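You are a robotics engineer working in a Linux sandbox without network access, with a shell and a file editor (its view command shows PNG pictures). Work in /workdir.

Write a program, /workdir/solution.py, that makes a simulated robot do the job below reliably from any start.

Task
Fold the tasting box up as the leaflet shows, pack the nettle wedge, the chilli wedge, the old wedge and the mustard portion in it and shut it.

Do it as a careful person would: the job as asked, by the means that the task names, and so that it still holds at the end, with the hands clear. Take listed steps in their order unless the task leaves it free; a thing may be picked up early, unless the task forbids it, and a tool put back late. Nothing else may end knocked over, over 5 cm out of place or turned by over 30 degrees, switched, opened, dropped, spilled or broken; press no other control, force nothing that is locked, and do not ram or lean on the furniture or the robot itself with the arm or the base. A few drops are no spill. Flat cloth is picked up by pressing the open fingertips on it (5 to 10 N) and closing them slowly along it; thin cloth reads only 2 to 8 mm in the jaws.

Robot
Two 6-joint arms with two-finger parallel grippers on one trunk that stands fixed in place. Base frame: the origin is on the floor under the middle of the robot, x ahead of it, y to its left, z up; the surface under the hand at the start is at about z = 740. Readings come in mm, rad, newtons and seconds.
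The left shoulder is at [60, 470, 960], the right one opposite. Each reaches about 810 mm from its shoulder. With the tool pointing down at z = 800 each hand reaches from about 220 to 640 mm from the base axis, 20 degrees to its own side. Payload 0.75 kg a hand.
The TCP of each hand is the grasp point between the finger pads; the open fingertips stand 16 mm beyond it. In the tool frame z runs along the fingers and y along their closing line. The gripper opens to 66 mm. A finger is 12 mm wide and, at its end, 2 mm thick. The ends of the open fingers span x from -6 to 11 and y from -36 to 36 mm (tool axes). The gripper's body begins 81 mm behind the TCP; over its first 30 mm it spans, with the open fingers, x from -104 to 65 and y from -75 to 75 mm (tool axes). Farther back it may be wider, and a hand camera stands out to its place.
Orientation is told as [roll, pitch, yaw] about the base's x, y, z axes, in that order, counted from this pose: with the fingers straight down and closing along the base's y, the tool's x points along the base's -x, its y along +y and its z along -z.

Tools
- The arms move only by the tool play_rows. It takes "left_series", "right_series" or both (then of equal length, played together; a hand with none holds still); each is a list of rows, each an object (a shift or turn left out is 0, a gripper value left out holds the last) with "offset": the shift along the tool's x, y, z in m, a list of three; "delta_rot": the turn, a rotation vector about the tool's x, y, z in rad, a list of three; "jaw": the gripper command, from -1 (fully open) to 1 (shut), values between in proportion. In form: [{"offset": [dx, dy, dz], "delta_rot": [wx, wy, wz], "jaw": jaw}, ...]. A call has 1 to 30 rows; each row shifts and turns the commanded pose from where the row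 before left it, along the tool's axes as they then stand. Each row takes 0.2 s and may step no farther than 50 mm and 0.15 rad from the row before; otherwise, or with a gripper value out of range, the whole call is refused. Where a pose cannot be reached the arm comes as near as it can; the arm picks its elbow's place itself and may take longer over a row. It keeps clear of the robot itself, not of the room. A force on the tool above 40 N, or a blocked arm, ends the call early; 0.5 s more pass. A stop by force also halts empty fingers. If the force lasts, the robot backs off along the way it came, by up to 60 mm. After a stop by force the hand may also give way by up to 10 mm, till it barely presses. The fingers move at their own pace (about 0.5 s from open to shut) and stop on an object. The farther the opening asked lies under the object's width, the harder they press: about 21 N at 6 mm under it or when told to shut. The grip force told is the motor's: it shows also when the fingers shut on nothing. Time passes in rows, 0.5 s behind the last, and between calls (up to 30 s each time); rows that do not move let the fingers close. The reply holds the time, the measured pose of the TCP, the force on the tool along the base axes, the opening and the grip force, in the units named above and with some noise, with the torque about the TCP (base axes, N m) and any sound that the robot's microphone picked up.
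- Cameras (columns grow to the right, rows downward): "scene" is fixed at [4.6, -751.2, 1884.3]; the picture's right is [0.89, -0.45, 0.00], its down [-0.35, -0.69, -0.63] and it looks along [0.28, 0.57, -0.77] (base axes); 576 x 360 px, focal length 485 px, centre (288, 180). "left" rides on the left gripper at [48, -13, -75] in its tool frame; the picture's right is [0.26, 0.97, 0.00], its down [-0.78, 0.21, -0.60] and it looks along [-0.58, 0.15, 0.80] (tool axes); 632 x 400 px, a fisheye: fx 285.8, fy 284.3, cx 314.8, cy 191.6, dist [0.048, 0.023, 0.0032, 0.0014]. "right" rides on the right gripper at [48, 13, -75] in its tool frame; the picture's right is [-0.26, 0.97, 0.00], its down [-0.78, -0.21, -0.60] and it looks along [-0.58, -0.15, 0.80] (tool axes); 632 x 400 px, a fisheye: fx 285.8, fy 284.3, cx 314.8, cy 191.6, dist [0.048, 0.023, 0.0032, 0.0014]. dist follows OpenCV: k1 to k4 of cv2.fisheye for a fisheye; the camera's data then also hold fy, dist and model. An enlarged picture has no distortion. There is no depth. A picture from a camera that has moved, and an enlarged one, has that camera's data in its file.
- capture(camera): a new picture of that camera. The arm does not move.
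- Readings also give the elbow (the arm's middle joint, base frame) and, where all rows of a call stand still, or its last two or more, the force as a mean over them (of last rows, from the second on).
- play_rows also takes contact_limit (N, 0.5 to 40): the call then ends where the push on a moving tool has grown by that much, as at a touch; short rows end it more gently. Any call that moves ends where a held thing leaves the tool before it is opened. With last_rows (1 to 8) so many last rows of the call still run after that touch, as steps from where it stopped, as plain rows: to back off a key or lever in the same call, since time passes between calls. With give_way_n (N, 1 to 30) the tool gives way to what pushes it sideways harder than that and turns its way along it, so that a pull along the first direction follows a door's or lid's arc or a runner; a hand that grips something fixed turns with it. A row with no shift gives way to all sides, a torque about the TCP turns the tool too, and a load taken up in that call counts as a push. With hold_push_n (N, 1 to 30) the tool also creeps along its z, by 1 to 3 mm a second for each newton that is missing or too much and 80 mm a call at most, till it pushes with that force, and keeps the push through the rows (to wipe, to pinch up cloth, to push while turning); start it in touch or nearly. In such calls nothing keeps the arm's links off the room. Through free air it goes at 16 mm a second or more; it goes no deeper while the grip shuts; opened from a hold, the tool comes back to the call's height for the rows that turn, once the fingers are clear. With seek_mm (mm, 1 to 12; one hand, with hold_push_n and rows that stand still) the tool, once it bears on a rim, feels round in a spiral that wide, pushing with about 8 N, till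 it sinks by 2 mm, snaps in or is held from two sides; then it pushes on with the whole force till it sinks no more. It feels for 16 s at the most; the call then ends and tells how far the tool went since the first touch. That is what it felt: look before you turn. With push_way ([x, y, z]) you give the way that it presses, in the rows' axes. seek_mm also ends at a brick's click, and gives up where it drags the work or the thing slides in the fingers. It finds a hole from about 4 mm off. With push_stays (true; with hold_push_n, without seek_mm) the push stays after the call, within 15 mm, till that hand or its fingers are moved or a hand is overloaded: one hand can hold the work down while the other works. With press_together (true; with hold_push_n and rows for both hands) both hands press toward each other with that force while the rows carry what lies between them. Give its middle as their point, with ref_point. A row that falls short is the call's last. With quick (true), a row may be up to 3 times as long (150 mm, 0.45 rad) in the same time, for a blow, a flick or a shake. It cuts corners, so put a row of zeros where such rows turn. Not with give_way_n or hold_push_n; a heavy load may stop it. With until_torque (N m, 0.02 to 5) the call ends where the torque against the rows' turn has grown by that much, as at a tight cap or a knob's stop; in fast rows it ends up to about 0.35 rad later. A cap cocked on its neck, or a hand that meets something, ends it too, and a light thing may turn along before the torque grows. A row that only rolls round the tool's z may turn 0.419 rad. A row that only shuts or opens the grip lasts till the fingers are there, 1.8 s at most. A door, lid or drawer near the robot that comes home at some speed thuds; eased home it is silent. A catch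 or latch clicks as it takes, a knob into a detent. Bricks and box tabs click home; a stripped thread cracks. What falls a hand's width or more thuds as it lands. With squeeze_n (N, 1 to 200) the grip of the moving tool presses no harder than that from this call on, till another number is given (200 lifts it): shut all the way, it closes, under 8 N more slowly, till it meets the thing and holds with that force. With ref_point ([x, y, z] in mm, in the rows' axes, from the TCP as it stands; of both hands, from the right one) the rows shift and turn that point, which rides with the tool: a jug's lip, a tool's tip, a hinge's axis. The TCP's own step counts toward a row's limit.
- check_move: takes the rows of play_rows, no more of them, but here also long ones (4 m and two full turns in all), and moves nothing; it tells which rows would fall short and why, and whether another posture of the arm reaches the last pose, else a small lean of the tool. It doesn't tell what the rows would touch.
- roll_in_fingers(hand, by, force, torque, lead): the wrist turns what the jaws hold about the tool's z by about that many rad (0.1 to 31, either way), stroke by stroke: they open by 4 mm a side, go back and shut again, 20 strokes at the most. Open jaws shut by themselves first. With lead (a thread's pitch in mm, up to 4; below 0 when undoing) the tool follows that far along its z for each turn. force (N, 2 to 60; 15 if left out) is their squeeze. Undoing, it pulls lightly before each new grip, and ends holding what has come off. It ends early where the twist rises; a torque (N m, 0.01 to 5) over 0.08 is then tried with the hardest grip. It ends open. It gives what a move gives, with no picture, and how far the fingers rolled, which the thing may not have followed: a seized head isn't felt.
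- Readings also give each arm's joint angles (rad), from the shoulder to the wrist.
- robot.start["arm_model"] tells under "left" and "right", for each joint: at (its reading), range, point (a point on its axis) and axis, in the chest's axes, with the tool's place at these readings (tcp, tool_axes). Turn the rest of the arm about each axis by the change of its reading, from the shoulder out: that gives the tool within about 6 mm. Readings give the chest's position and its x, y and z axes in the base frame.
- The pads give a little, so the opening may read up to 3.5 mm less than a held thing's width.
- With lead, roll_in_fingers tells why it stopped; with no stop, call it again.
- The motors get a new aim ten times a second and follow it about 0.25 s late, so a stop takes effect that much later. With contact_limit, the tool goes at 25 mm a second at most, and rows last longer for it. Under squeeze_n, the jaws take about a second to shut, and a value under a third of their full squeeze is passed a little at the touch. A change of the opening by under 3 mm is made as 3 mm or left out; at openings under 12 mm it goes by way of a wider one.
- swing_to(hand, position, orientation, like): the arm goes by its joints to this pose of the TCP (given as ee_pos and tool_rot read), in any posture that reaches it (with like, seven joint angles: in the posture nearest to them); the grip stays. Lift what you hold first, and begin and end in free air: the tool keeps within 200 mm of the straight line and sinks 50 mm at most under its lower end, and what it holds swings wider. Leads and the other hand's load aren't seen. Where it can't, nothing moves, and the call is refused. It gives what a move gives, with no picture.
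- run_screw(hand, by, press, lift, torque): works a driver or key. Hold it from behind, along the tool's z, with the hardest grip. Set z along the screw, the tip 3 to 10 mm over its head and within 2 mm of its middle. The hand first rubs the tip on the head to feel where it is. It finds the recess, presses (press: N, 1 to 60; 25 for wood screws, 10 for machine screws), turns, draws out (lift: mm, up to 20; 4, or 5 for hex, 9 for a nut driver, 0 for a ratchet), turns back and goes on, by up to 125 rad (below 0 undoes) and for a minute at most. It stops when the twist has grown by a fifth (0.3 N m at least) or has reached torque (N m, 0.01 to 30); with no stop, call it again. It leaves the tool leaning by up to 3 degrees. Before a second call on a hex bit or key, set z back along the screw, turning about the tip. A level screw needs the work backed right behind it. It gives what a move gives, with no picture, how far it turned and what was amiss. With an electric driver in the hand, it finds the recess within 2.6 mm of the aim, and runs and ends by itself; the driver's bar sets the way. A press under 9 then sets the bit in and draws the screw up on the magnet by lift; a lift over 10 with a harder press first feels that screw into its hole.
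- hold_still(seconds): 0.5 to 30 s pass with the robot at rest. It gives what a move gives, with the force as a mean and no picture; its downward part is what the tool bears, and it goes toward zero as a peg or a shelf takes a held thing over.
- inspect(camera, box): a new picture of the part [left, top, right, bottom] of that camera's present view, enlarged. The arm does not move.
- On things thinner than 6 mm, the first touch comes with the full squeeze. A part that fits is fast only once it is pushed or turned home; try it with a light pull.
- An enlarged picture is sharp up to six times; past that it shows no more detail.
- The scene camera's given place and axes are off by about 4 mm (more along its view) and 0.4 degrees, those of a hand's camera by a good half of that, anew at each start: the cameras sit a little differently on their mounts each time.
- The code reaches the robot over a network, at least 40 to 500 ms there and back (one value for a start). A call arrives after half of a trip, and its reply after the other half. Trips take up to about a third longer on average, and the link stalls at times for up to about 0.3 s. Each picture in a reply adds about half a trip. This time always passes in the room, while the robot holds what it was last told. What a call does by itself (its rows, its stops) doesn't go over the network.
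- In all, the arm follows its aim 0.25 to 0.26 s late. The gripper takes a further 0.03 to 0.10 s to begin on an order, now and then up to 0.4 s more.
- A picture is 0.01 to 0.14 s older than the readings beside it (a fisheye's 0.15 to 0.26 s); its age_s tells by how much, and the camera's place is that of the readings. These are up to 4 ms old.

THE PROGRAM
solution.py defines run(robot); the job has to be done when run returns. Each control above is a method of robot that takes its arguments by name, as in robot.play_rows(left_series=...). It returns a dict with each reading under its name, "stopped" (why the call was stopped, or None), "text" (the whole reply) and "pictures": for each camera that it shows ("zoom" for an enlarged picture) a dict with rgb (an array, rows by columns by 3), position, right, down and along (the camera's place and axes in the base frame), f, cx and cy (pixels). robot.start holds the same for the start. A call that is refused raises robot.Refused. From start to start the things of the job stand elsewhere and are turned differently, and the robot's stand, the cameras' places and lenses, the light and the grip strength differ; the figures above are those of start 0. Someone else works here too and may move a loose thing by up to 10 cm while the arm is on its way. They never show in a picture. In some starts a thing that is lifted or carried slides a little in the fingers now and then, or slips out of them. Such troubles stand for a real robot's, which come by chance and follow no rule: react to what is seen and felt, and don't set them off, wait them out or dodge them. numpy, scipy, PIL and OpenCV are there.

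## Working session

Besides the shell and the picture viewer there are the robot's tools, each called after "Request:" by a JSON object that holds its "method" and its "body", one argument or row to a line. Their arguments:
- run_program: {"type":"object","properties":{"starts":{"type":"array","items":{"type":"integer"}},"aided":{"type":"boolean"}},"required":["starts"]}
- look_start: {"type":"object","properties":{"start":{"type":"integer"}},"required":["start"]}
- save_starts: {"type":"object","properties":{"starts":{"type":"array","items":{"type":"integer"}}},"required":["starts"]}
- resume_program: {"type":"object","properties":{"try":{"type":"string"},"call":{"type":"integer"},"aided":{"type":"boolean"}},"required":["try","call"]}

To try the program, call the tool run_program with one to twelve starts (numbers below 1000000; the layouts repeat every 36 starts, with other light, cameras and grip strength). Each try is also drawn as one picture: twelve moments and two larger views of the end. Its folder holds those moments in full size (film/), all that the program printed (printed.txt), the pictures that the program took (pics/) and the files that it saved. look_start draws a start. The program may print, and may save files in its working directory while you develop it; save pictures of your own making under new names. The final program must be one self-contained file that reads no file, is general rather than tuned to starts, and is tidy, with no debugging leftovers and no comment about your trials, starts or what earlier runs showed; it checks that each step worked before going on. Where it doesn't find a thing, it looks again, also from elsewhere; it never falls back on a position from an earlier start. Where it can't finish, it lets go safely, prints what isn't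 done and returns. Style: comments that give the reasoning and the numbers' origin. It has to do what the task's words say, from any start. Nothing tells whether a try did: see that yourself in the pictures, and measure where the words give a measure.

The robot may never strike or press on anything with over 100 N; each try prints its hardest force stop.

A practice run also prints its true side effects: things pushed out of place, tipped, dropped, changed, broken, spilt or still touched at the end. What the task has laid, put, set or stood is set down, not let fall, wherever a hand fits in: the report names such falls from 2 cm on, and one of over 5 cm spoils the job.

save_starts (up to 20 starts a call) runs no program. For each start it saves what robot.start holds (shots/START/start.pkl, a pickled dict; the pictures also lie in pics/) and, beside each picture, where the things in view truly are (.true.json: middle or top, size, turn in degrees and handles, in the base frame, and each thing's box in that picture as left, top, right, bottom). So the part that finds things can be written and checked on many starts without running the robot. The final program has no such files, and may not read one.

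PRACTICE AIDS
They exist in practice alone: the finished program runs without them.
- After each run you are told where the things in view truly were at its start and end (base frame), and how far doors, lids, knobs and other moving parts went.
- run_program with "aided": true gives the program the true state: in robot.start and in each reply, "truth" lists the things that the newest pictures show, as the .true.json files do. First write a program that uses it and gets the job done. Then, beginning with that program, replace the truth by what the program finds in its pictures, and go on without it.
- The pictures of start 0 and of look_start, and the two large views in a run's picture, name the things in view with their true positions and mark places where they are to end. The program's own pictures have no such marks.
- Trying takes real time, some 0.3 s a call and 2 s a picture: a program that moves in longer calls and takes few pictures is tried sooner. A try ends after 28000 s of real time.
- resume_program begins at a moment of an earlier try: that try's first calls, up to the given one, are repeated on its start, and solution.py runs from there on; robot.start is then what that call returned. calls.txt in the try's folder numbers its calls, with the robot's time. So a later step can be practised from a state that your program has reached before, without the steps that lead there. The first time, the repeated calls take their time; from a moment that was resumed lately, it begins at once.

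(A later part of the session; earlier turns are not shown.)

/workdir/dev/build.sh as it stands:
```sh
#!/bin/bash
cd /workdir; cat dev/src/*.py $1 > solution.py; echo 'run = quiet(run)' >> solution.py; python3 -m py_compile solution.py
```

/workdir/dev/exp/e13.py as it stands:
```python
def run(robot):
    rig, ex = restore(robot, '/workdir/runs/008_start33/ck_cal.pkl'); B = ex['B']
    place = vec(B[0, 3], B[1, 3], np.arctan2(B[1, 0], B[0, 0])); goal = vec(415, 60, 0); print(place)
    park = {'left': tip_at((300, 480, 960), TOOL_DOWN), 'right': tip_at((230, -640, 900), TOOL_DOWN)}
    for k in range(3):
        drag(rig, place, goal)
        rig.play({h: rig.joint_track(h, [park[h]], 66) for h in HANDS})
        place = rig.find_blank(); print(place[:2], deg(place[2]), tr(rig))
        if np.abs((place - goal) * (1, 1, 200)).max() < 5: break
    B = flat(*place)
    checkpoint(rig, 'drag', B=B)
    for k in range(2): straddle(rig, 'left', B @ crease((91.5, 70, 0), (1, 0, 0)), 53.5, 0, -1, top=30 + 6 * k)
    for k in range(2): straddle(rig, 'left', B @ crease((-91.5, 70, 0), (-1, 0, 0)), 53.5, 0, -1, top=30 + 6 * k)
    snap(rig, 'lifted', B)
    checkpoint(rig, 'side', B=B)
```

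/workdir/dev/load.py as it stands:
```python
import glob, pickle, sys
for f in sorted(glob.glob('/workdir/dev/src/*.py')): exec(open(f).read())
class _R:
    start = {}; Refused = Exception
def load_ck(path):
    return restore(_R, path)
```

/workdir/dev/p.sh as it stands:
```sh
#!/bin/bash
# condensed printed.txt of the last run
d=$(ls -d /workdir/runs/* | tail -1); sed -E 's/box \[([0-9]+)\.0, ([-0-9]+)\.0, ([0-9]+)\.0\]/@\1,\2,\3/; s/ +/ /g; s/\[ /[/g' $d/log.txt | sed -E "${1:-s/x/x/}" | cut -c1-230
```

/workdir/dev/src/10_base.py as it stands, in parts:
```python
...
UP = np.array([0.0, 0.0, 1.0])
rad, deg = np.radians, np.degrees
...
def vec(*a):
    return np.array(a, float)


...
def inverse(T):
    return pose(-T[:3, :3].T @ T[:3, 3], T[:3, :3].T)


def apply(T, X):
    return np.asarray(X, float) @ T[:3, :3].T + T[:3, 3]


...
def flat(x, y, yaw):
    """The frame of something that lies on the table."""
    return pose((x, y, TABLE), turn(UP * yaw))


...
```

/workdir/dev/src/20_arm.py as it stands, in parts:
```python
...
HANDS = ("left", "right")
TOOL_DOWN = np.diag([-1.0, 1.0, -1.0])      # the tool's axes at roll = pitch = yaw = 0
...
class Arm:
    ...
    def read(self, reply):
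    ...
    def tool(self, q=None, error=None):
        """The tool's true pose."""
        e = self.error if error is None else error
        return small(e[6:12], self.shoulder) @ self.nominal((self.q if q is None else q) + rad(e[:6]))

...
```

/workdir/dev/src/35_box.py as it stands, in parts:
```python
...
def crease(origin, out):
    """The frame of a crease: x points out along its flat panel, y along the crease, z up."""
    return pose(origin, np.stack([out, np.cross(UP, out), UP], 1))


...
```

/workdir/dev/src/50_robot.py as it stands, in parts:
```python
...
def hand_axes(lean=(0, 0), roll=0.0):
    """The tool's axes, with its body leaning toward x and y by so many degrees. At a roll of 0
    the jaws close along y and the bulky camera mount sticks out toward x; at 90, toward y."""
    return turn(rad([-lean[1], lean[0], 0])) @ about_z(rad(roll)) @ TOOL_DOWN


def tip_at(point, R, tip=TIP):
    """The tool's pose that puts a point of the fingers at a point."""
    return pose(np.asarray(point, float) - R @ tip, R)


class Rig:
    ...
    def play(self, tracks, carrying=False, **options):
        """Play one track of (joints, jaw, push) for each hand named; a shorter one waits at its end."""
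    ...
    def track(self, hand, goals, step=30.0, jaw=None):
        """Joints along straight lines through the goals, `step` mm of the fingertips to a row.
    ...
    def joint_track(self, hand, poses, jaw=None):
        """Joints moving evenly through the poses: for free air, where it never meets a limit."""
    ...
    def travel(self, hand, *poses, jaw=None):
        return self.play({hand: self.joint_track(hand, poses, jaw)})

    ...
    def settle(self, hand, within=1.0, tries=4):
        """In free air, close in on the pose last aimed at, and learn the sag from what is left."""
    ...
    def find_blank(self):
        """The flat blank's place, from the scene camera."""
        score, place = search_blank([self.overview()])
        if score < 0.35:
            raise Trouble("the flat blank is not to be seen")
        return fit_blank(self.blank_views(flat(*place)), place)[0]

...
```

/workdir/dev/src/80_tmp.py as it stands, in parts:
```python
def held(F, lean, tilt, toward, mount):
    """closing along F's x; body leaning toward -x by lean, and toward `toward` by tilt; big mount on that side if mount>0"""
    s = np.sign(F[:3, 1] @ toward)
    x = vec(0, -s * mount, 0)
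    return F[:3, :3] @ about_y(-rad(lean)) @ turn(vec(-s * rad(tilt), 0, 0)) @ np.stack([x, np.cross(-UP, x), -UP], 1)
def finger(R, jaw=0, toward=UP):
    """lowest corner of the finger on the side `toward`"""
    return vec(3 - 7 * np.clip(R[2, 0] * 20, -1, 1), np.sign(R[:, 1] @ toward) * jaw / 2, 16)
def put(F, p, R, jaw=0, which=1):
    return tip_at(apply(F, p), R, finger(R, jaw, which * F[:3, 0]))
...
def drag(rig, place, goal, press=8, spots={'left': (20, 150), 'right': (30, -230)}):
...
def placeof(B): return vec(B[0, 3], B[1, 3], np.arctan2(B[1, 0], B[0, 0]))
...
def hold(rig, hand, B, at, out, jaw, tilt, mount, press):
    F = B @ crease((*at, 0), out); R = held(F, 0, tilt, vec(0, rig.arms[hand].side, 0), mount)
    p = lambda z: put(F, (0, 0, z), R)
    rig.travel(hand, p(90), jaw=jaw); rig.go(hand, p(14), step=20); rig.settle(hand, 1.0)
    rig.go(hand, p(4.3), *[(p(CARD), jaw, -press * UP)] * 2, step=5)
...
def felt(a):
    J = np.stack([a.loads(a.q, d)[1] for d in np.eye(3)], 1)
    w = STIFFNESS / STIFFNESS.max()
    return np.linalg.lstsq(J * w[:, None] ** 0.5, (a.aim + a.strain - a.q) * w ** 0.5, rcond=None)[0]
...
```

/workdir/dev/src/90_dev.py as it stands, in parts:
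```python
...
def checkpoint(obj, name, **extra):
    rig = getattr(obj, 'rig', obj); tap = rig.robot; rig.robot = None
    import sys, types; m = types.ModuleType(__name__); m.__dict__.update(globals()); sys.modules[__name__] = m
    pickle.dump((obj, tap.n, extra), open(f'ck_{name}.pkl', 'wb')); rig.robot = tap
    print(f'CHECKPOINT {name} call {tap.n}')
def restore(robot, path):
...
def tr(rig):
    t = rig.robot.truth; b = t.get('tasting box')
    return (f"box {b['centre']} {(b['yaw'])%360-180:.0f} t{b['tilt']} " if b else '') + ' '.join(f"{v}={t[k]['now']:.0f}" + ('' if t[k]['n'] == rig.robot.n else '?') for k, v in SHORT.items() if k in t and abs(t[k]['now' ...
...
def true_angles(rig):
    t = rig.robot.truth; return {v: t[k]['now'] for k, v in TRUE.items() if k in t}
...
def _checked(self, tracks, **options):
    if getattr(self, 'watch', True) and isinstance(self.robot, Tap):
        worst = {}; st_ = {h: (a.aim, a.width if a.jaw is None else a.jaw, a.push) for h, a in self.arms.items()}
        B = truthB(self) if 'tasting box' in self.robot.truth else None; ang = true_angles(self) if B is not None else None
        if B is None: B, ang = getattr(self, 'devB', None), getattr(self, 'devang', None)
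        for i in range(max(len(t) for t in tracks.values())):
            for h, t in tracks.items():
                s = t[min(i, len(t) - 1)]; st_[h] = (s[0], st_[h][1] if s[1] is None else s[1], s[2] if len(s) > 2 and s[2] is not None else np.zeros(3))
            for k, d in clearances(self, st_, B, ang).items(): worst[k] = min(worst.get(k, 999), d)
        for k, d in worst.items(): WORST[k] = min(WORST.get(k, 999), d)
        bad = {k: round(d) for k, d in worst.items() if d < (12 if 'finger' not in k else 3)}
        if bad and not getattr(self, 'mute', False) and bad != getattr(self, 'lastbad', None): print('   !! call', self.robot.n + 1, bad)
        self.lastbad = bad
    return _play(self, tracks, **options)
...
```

Request:
{"method": "run_program", "body": {
  "starts": [13,8,14,10],
  "aided": true
}}

```text
start 13: the program ran to its end; ended at 206 s after 130 calls; force stops 0; side effects: wj box is still touched; picture: runs/056_start13/film.png
truly, at the start (base frame, mm): tasting box middle [413.0, 60.0, 741.0], turned -178.0 degrees; nettle wedge middle [641.0, 305.0, 752.0], turned 8.0 degrees; tasting box inside top [413.0, 58.0, 743.0], turned -178.0 degrees; chilli wedge middle [595.0, 455.0, 752.0], turned -127.0 degrees; old wedge middle [450.0, -440.0, 752.0], turned 29.0 degrees; mustard portion middle [578.0, -346.0, 752.0], turned -155.0 degrees; tasting box lid middle [422.0, -181.0, 741.0], turned to 0.0 degrees (shut 90.0, open 0.0); tasting box right lid wing middle [315.0, -189.0, 741.0], turned to 0.0 degrees (shut 90.0, open 0.0); tasting box back wall middle [418.0, -63.0, 741.0], turned to -0.0 degrees (shut 90.0, open 0.0); tasting box right back ear middle [300.0, -67.0, 741.0], turned to 0.0 degrees (shut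 90.0, open 0.0); tasting box lid flap middle [427.0, -295.0, 741.0], turned to 0.0 degrees (shut 90.0, open 0.0); tasting box left lid wing middle [530.0, -180.0, 741.0], turned to 0.0 degrees (shut 90.0, open 0.0); tasting box wall top middle [407.0, 213.0, 741.0], turned to -0.0 degrees (shut 90.0, open 0.0); tasting box inner wall middle [405.0, 242.0, 741.0], turned to -0.0 degrees (shut 90.0, open 0.0); tasting box front wall middle [408.0, 183.0, 741.0], turned to -0.0 degrees (shut 90.0, open 0.0); tasting box right front ear middle [290.0, 177.0, 741.0], turned to -0.0 degrees (shut 90.0, open 0.0)
truly, at the end (base frame, mm): tasting box middle [411.0, 62.0, 741.0], turned -178.0 degrees; nettle wedge middle [641.0, 305.0, 752.0], turned 8.0 degrees; tasting box inside top [411.0, 61.0, 743.0], turned -178.0 degrees; chilli wedge middle [595.0, 455.0, 752.0], turned -127.0 degrees; old wedge middle [450.0, -440.0, 752.0], turned 29.0 degrees; mustard portion middle [578.0, -346.0, 752.0], turned -155.0 degrees; tasting box front wall middle [408.0, 186.0, 742.0], turned to 0.0 degrees (shut 90.0, open 0.0); tasting box left side middle [529.0, 66.0, 743.0], turned to 3.6 degrees (shut 90.0, open 0.0); tasting box right side middle [293.0, 59.0, 742.0], turned to 0.0 degrees (shut 90.0, open 0.0); tasting box wall top middle [407.0, 216.0, 742.0], turned to 0.0 degrees (shut 90.0, open 0.0); tasting box left front ear middle [526.0, 188.0, 743.0], turned to 0.0 degrees (shut 90.0, open 0.0); tasting box back wall middle [415.0, -61.0, 741.0], turned to 0.0 degrees (shut 90.0, open 0.0); tasting box right front ear middle [290.0, 182.0, 742.0], turned to 0.0 degrees (shut 90.0, open 0.0); tasting box inner wall middle [406.0, 245.0, 742.0], turned to 0.0 degrees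 (shut 90.0, open 0.0); tasting box left back ear middle [533.0, -57.0, 743.0], turned to 0.0 degrees (shut 90.0, open 0.0); tasting box right back ear middle [297.0, -63.0, 742.0], turned to 0.0 degrees (shut 90.0, open 0.0)
truly, parts that move: tasting box lid turns from 90 (shut) to 0 (open) degrees: 0 at the start, 0 to 0 on the way, -0 at the end; tasting box right lid wing turns from 90 (shut) to 0 (open) degrees: 0 at the start, 0 to 0 on the way, 0 at the end; tasting box back wall turns from 90 (shut) to 0 (open) degrees: -0 at the start, -0 to -0 on the way, 0 at the end; tasting box right back ear turns from 90 (shut) to 0 (open) degrees: 0 at the start, 0 to 0 on the way, 0 at the end; tasting box lid flap turns from 90 (shut) to 0 (open) degrees: 0 at the start, 0 to 0 on the way, 0 at the end; tasting box left lid wing turns from 90 (shut) to 0 (open) degrees: 0 at the start, 0 to 0 on the way, 0 at the end; tasting box wall top turns from 90 (shut) to 0 (open) degrees: -0 at the start, -0 to -0 on the way, 0 at the end; tasting box inner wall turns from 90 (shut) to 0 (open) degrees: -0 at the start, -0 to -0 on the way, 0 at the end
free in [-34.1  -0.9  96.8] out [31.5 -1.1 90. ] w 65.9 g 0.0 felt [-2.6  2.4  1.5] box [411.0, 63.0, 741.0] 2 t0 fS=4
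box [411.0, 62.0, 741.0] 2 t0 fS=4

start 8: the program ran to its end; ended at 4 s after 3 calls; force stops 0; side effects: none; picture: runs/056_start8/film.png
truly, at the start (base frame, mm): tasting box middle [422.0, 58.0, 741.0], turned 176.0 degrees; nettle wedge middle [663.0, 301.0, 752.0], turned 140.0 degrees; tasting box inside top [422.0, 57.0, 743.0], turned 176.0 degrees; chilli wedge middle [471.0, 360.0, 752.0], turned 60.0 degrees; old wedge middle [567.0, -344.0, 752.0], turned 134.0 degrees; mustard portion middle [404.0, -506.0, 752.0], turned 100.0 degrees; tasting box lid middle [403.0, -182.0, 741.0], turned to 0.0 degrees (shut 90.0, open 0.0); tasting box right lid wing middle [295.0, -177.0, 741.0], turned to 0.0 degrees (shut 90.0, open 0.0); tasting box lid flap middle [394.0, -295.0, 741.0], turned to 0.0 degrees (shut 90.0, open 0.0); tasting box right side middle [304.0, 68.0, 741.0], turned to 0.0 degrees (shut 90.0, open 0.0); tasting box right front ear middle [314.0, 190.0, 741.0], turned to -0.0 degrees (shut 90.0, open 0.0); tasting box left lid wing middle [510.0, -194.0, 741.0], turned to 0.0 degrees (shut 90.0, open 0.0); tasting box back wall middle [412.0, -64.0, 741.0], turned to -0.0 degrees (shut 90.0, open 0.0); tasting box front wall middle [432.0, 181.0, 741.0], turned to -0.0 degrees (shut 90.0, open 0.0); tasting box wall top middle [434.0, 211.0, 741.0], turned to -0.0 degrees (shut 90.0, open 0.0); tasting box right back ear middle [295.0, -54.0, 741.0], turned to 0.0 degrees (shut 90.0, open 0.0)
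truly, at the end (base frame, mm): tasting box middle [422.0, 58.0, 741.0], turned 176.0 degrees; nettle wedge middle [663.0, 301.0, 752.0], turned 140.0 degrees; tasting box inside top [422.0, 57.0, 743.0], turned 176.0 degrees; chilli wedge middle [471.0, 360.0, 752.0], turned 60.0 degrees; old wedge middle [567.0, -344.0, 752.0], turned 134.0 degrees; mustard portion middle [404.0, -506.0, 752.0], turned 100.0 degrees; tasting box lid flap middle [394.0, -295.0, 741.0], turned to 0.0 degrees (shut 90.0, open 0.0); tasting box inner wall middle [436.0, 240.0, 741.0], turned to -0.0 degrees (shut 90.0, open 0.0); tasting box right front ear middle [314.0, 190.0, 741.0], turned to -0.0 degrees (shut 90.0, open 0.0); tasting box wall top middle [434.0, 211.0, 741.0], turned to -0.0 degrees (shut 90.0, open 0.0); tasting box right lid wing middle [295.0, -177.0, 741.0], turned to 0.0 degrees (shut 90.0, open 0.0); tasting box lid middle [403.0, -182.0, 741.0], turned to 0.0 degrees (shut 90.0, open 0.0); tasting box front wall middle [432.0, 181.0, 741.0], turned to -0.0 degrees (shut 90.0, open 0.0); tasting box left lid wing middle [510.0, -194.0, 741.0], turned to 0.0 degrees (shut 90.0, open 0.0); tasting box left front ear middle [549.0, 171.0, 741.0], turned to -0.0 degrees (shut 90.0, open 0.0); tasting box right side middle [304.0, 68.0, 741.0], turned to 0.0 degrees (shut 90.0, open 0.0)
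truly, parts that move: tasting box lid turns from 90 (shut) to 0 (open) degrees: 0 at the start, 0 to 0 on the way, 0 at the end; tasting box right lid wing turns from 90 (shut) to 0 (open) degrees: 0 at the start, 0 to 0 on the way, 0 at the end; tasting box lid flap turns from 90 (shut) to 0 (open) degrees: 0 at the start, 0 to 0 on the way, 0 at the end; tasting box right side turns from 90 (shut) to 0 (open) degrees: 0 at the start, 0 to 0 on the way, 0 at the end; tasting box right front ear turns from 90 (shut) to 0 (open) degrees: -0 at the start, -0 to -0 on the way, -0 at the end; tasting box left lid wing turns from 90 (shut) to 0 (open) degrees: 0 at the start, 0 to 0 on the way, 0 at the end; tasting box back wall turns from 90 (shut) to 0 (open) degrees: -0 at the start, -0 to -0 on the way, -0 at the end; tasting box front wall turns from 90 (shut) to 0 (open) degrees: -0 at the start, -0 to -0 on the way, -0 at the end

start 14: the program ran to its end; ended at 228 s after 194 calls; force stops 0; side effects: none; picture: runs/056_start14/film.png
truly, at the start (base frame, mm): tasting box middle [412.0, -4.0, 741.0], turned 179.0 degrees; nettle wedge middle [637.0, 342.0, 752.0], turned 44.0 degrees; tasting box inside top [412.0, -6.0, 743.0], turned 179.0 degrees; chilli wedge middle [366.0, 346.0, 752.0], turned -72.0 degrees; old wedge middle [591.0, -335.0, 752.0], turned -16.0 degrees; mustard portion middle [565.0, -430.0, 752.0], turned 162.0 degrees; tasting box right back ear middle [292.0, -125.0, 741.0], turned to 0.0 degrees (shut 90.0, open 0.0); tasting box back wall middle [410.0, -128.0, 741.0], turned to -0.0 degrees (shut 90.0, open 0.0); tasting box right side middle [294.0, -3.0, 741.0], turned to 0.0 degrees (shut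 90.0, open 0.0); tasting box right lid wing middle [300.0, -248.0, 741.0], turned to 0.0 degrees (shut 90.0, open 0.0); tasting box lid middle [408.0, -246.0, 741.0], turned to 0.0 degrees (shut 90.0, open 0.0); tasting box left back ear middle [528.0, -129.0, 741.0], turned to 0.0 degrees (shut 90.0, open 0.0); tasting box right front ear middle [296.0, 120.0, 741.0], turned to -0.0 degrees (shut 90.0, open 0.0); tasting box left side middle [530.0, -6.0, 741.0], turned to 0.0 degrees (shut 90.0, open 0.0); tasting box left lid wing middle [516.0, -251.0, 741.0], turned to 0.0 degrees (shut 90.0, open 0.0); tasting box front wall middle [414.0, 119.0, 741.0], turned to -0.0 degrees (shut 90.0, open 0.0)
truly, at the end (base frame, mm): tasting box middle [412.0, -4.0, 741.0], turned 179.0 degrees; nettle wedge middle [637.0, 342.0, 752.0], turned 44.0 degrees; tasting box inside top [412.0, -6.0, 743.0], turned 179.0 degrees; chilli wedge middle [366.0, 346.0, 752.0], turned -72.0 degrees; old wedge middle [591.0, -335.0, 752.0], turned -16.0 degrees; mustard portion middle [565.0, -430.0, 752.0], turned 162.0 degrees; tasting box lid flap middle [407.0, -359.0, 741.0], turned to 0.0 degrees (shut 90.0, open 0.0); tasting box right lid wing middle [300.0, -248.0, 741.0], turned to 0.0 degrees (shut 90.0, open 0.0); tasting box lid middle [408.0, -246.0, 741.0], turned to 0.0 degrees (shut 90.0, open 0.0); tasting box left lid wing middle [516.0, -251.0, 741.0], turned to 0.0 degrees (shut 90.0, open 0.0); tasting box inner wall middle [415.0, 178.0, 741.0], turned to -0.0 degrees (shut 90.0, open 0.0); tasting box wall top middle [414.0, 149.0, 741.0], turned to -0.0 degrees (shut 90.0, open 0.0); tasting box right back ear middle [292.0, -125.0, 741.0], turned to 0.0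 degrees (shut 90.0, open 0.0); tasting box back wall middle [410.0, -128.0, 741.0], turned to -0.0 degrees (shut 90.0, open 0.0); tasting box right front ear middle [296.0, 120.0, 741.0], turned to -0.0 degrees (shut 90.0, open 0.0); tasting box front wall middle [414.0, 119.0, 741.0], turned to -0.0 degrees (shut 90.0, open 0.0)
truly, parts that move: tasting box right back ear turns from 90 (shut) to 0 (open) degrees: 0 at the start, 0 to 0 on the way, 0 at the end; tasting box back wall turns from 90 (shut) to 0 (open) degrees: -0 at the start, -0 to -0 on the way, -0 at the end; tasting box right side turns from 90 (shut) to 0 (open) degrees: 0 at the start, 0 to 0 on the way, 0 at the end; tasting box right lid wing turns from 90 (shut) to 0 (open) degrees: 0 at the start, 0 to 0 on the way, 0 at the end; tasting box lid turns from 90 (shut) to 0 (open) degrees: 0 at the start, 0 to 0 on the way, 0 at the end; tasting box left back ear turns from 90 (shut) to 0 (open) degrees: 0 at the start, 0 to 0 on the way, 0 at the end; tasting box right front ear turns from 90 (shut) to 0 (open) degrees: -0 at the start, -0 to -0 on the way, -0 at the end; tasting box left side turns from 90 (shut) to 0 (open) degrees: 0 at the start, 0 to 0 on the way, 0 at the end

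start 10: the program ran to its end; ended at 221 s after 142 calls; force stops 0; side effects: wj box is still touched; picture: runs/056_start10/film.png
truly, at the start (base frame, mm): tasting box middle [435.0, 76.0, 741.0], turned -171.0 degrees; nettle wedge middle [483.0, 387.0, 752.0], turned -156.0 degrees; tasting box inside top [435.0, 75.0, 743.0], turned -171.0 degrees; chilli wedge middle [387.0, 391.0, 752.0], turned 85.0 degrees; old wedge middle [611.0, -428.0, 752.0], turned -108.0 degrees; mustard portion middle [367.0, -367.0, 752.0], turned 53.0 degrees; tasting box right front ear middle [299.0, 179.0, 741.0], turned to -0.0 degrees (shut 90.0, open 0.0); tasting box right side middle [318.0, 58.0, 741.0], turned to 0.0 degrees (shut 90.0, open 0.0); tasting box front wall middle [415.0, 198.0, 741.0], turned to -0.0 degrees (shut 90.0, open 0.0); tasting box wall top middle [411.0, 228.0, 741.0], turned to -0.0 degrees (shut 90.0, open 0.0); tasting box inner wall middle [406.0, 257.0, 741.0], turned to -0.0 degrees (shut 90.0, open 0.0); tasting box right back ear middle [337.0, -63.0, 741.0], turned to 0.0 degrees (shut 90.0, open 0.0); tasting box left front ear middle [532.0, 216.0, 741.0], turned to -0.0 degrees (shut 90.0, open 0.0); tasting box right lid wing middle [366.0, -182.0, 741.0], turned to 0.0 degrees (shut 90.0, open 0.0); tasting box left side middle [551.0, 95.0, 741.0], turned to 0.0 degrees (shut 90.0, open 0.0); tasting box back wall middle [454.0, -46.0, 741.0], turned to -0.0 degrees (shut 90.0, open 0.0)
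truly, at the end (base frame, mm): tasting box middle [402.0, 62.0, 741.0], turned -176.0 degrees; nettle wedge middle [483.0, 387.0, 752.0], turned -156.0 degrees; tasting box inside top [402.0, 60.0, 743.0], turned -176.0 degrees; chilli wedge middle [387.0, 391.0, 752.0], turned 85.0 degrees; old wedge middle [611.0, -428.0, 752.0], turned -108.0 degrees; mustard portion middle [367.0, -367.0, 752.0], turned 53.0 degrees; tasting box front wall middle [394.0, 185.0, 742.0], turned to 0.0 degrees (shut 90.0, open 0.0); tasting box left side middle [520.0, 69.0, 742.0], turned to 0.1 degrees (shut 90.0, open 0.0); tasting box right side middle [284.0, 54.0, 742.0], turned to 0.0 degrees (shut 90.0, open 0.0); tasting box wall top middle [392.0, 214.0, 742.0], turned to -0.0 degrees (shut 90.0, open 0.0); tasting box left front ear middle [512.0, 191.0, 742.0], turned to 0.1 degrees (shut 90.0, open 0.0); tasting box back wall middle [409.0, -61.0, 741.0], turned to 0.0 degrees (shut 90.0, open 0.0); tasting box right front ear middle [276.0, 176.0, 742.0], turned to 0.0 degrees (shut 90.0, open 0.0); tasting box inner wall middle [390.0, 244.0, 742.0], turned to 0.0 degrees (shut 90.0, open 0.0); tasting box left back ear middle [527.0, -53.0, 742.0], turned to 0.1 degrees (shut 90.0, open 0.0); tasting box right back ear middle [292.0, -68.0, 742.0], turned to 0.0 degrees (shut 90.0, open 0.0)
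truly, parts that move: tasting box right front ear turns from 90 (shut) to 0 (open) degrees: -0 at the start, -0 to -0 on the way, 0 at the end; tasting box right side turns from 90 (shut) to 0 (open) degrees: 0 at the start, 0 to 0 on the way, 0 at the end; tasting box front wall turns from 90 (shut) to 0 (open) degrees: -0 at the start, -0 to 0.2 on the way, 0 at the end; tasting box wall top turns from 90 (shut) to 0 (open) degrees: -0 at the start, -0 to -0 on the way, -0 at the end; tasting box inner wall turns from 90 (shut) to 0 (open) degrees: -0 at the start, -0 to 0.1 on the way, 0 at the end; tasting box right back ear turns from 90 (shut) to 0 (open) degrees: 0 at the start, 0 to 0 on the way, 0 at the end; tasting box left front ear turns from 90 (shut) to 0 (open) degrees: -0 at the start, -0 to 0.1 on the way, 0.1 at the end; tasting box right lid wing turns from 90 (shut) to 0 (open) degrees: 0 at the start, 0 to 0 on the way, 0 at the end
free in [-34.2   0.3  96.5] out [31.   0.4 89.5] w 65.5 g 0.1 felt [-1.5  1.1  1. ] box [402.0, 62.0, 741.0] 4 t0 
box [402.0, 62.0, 741.0] 4 t0
```

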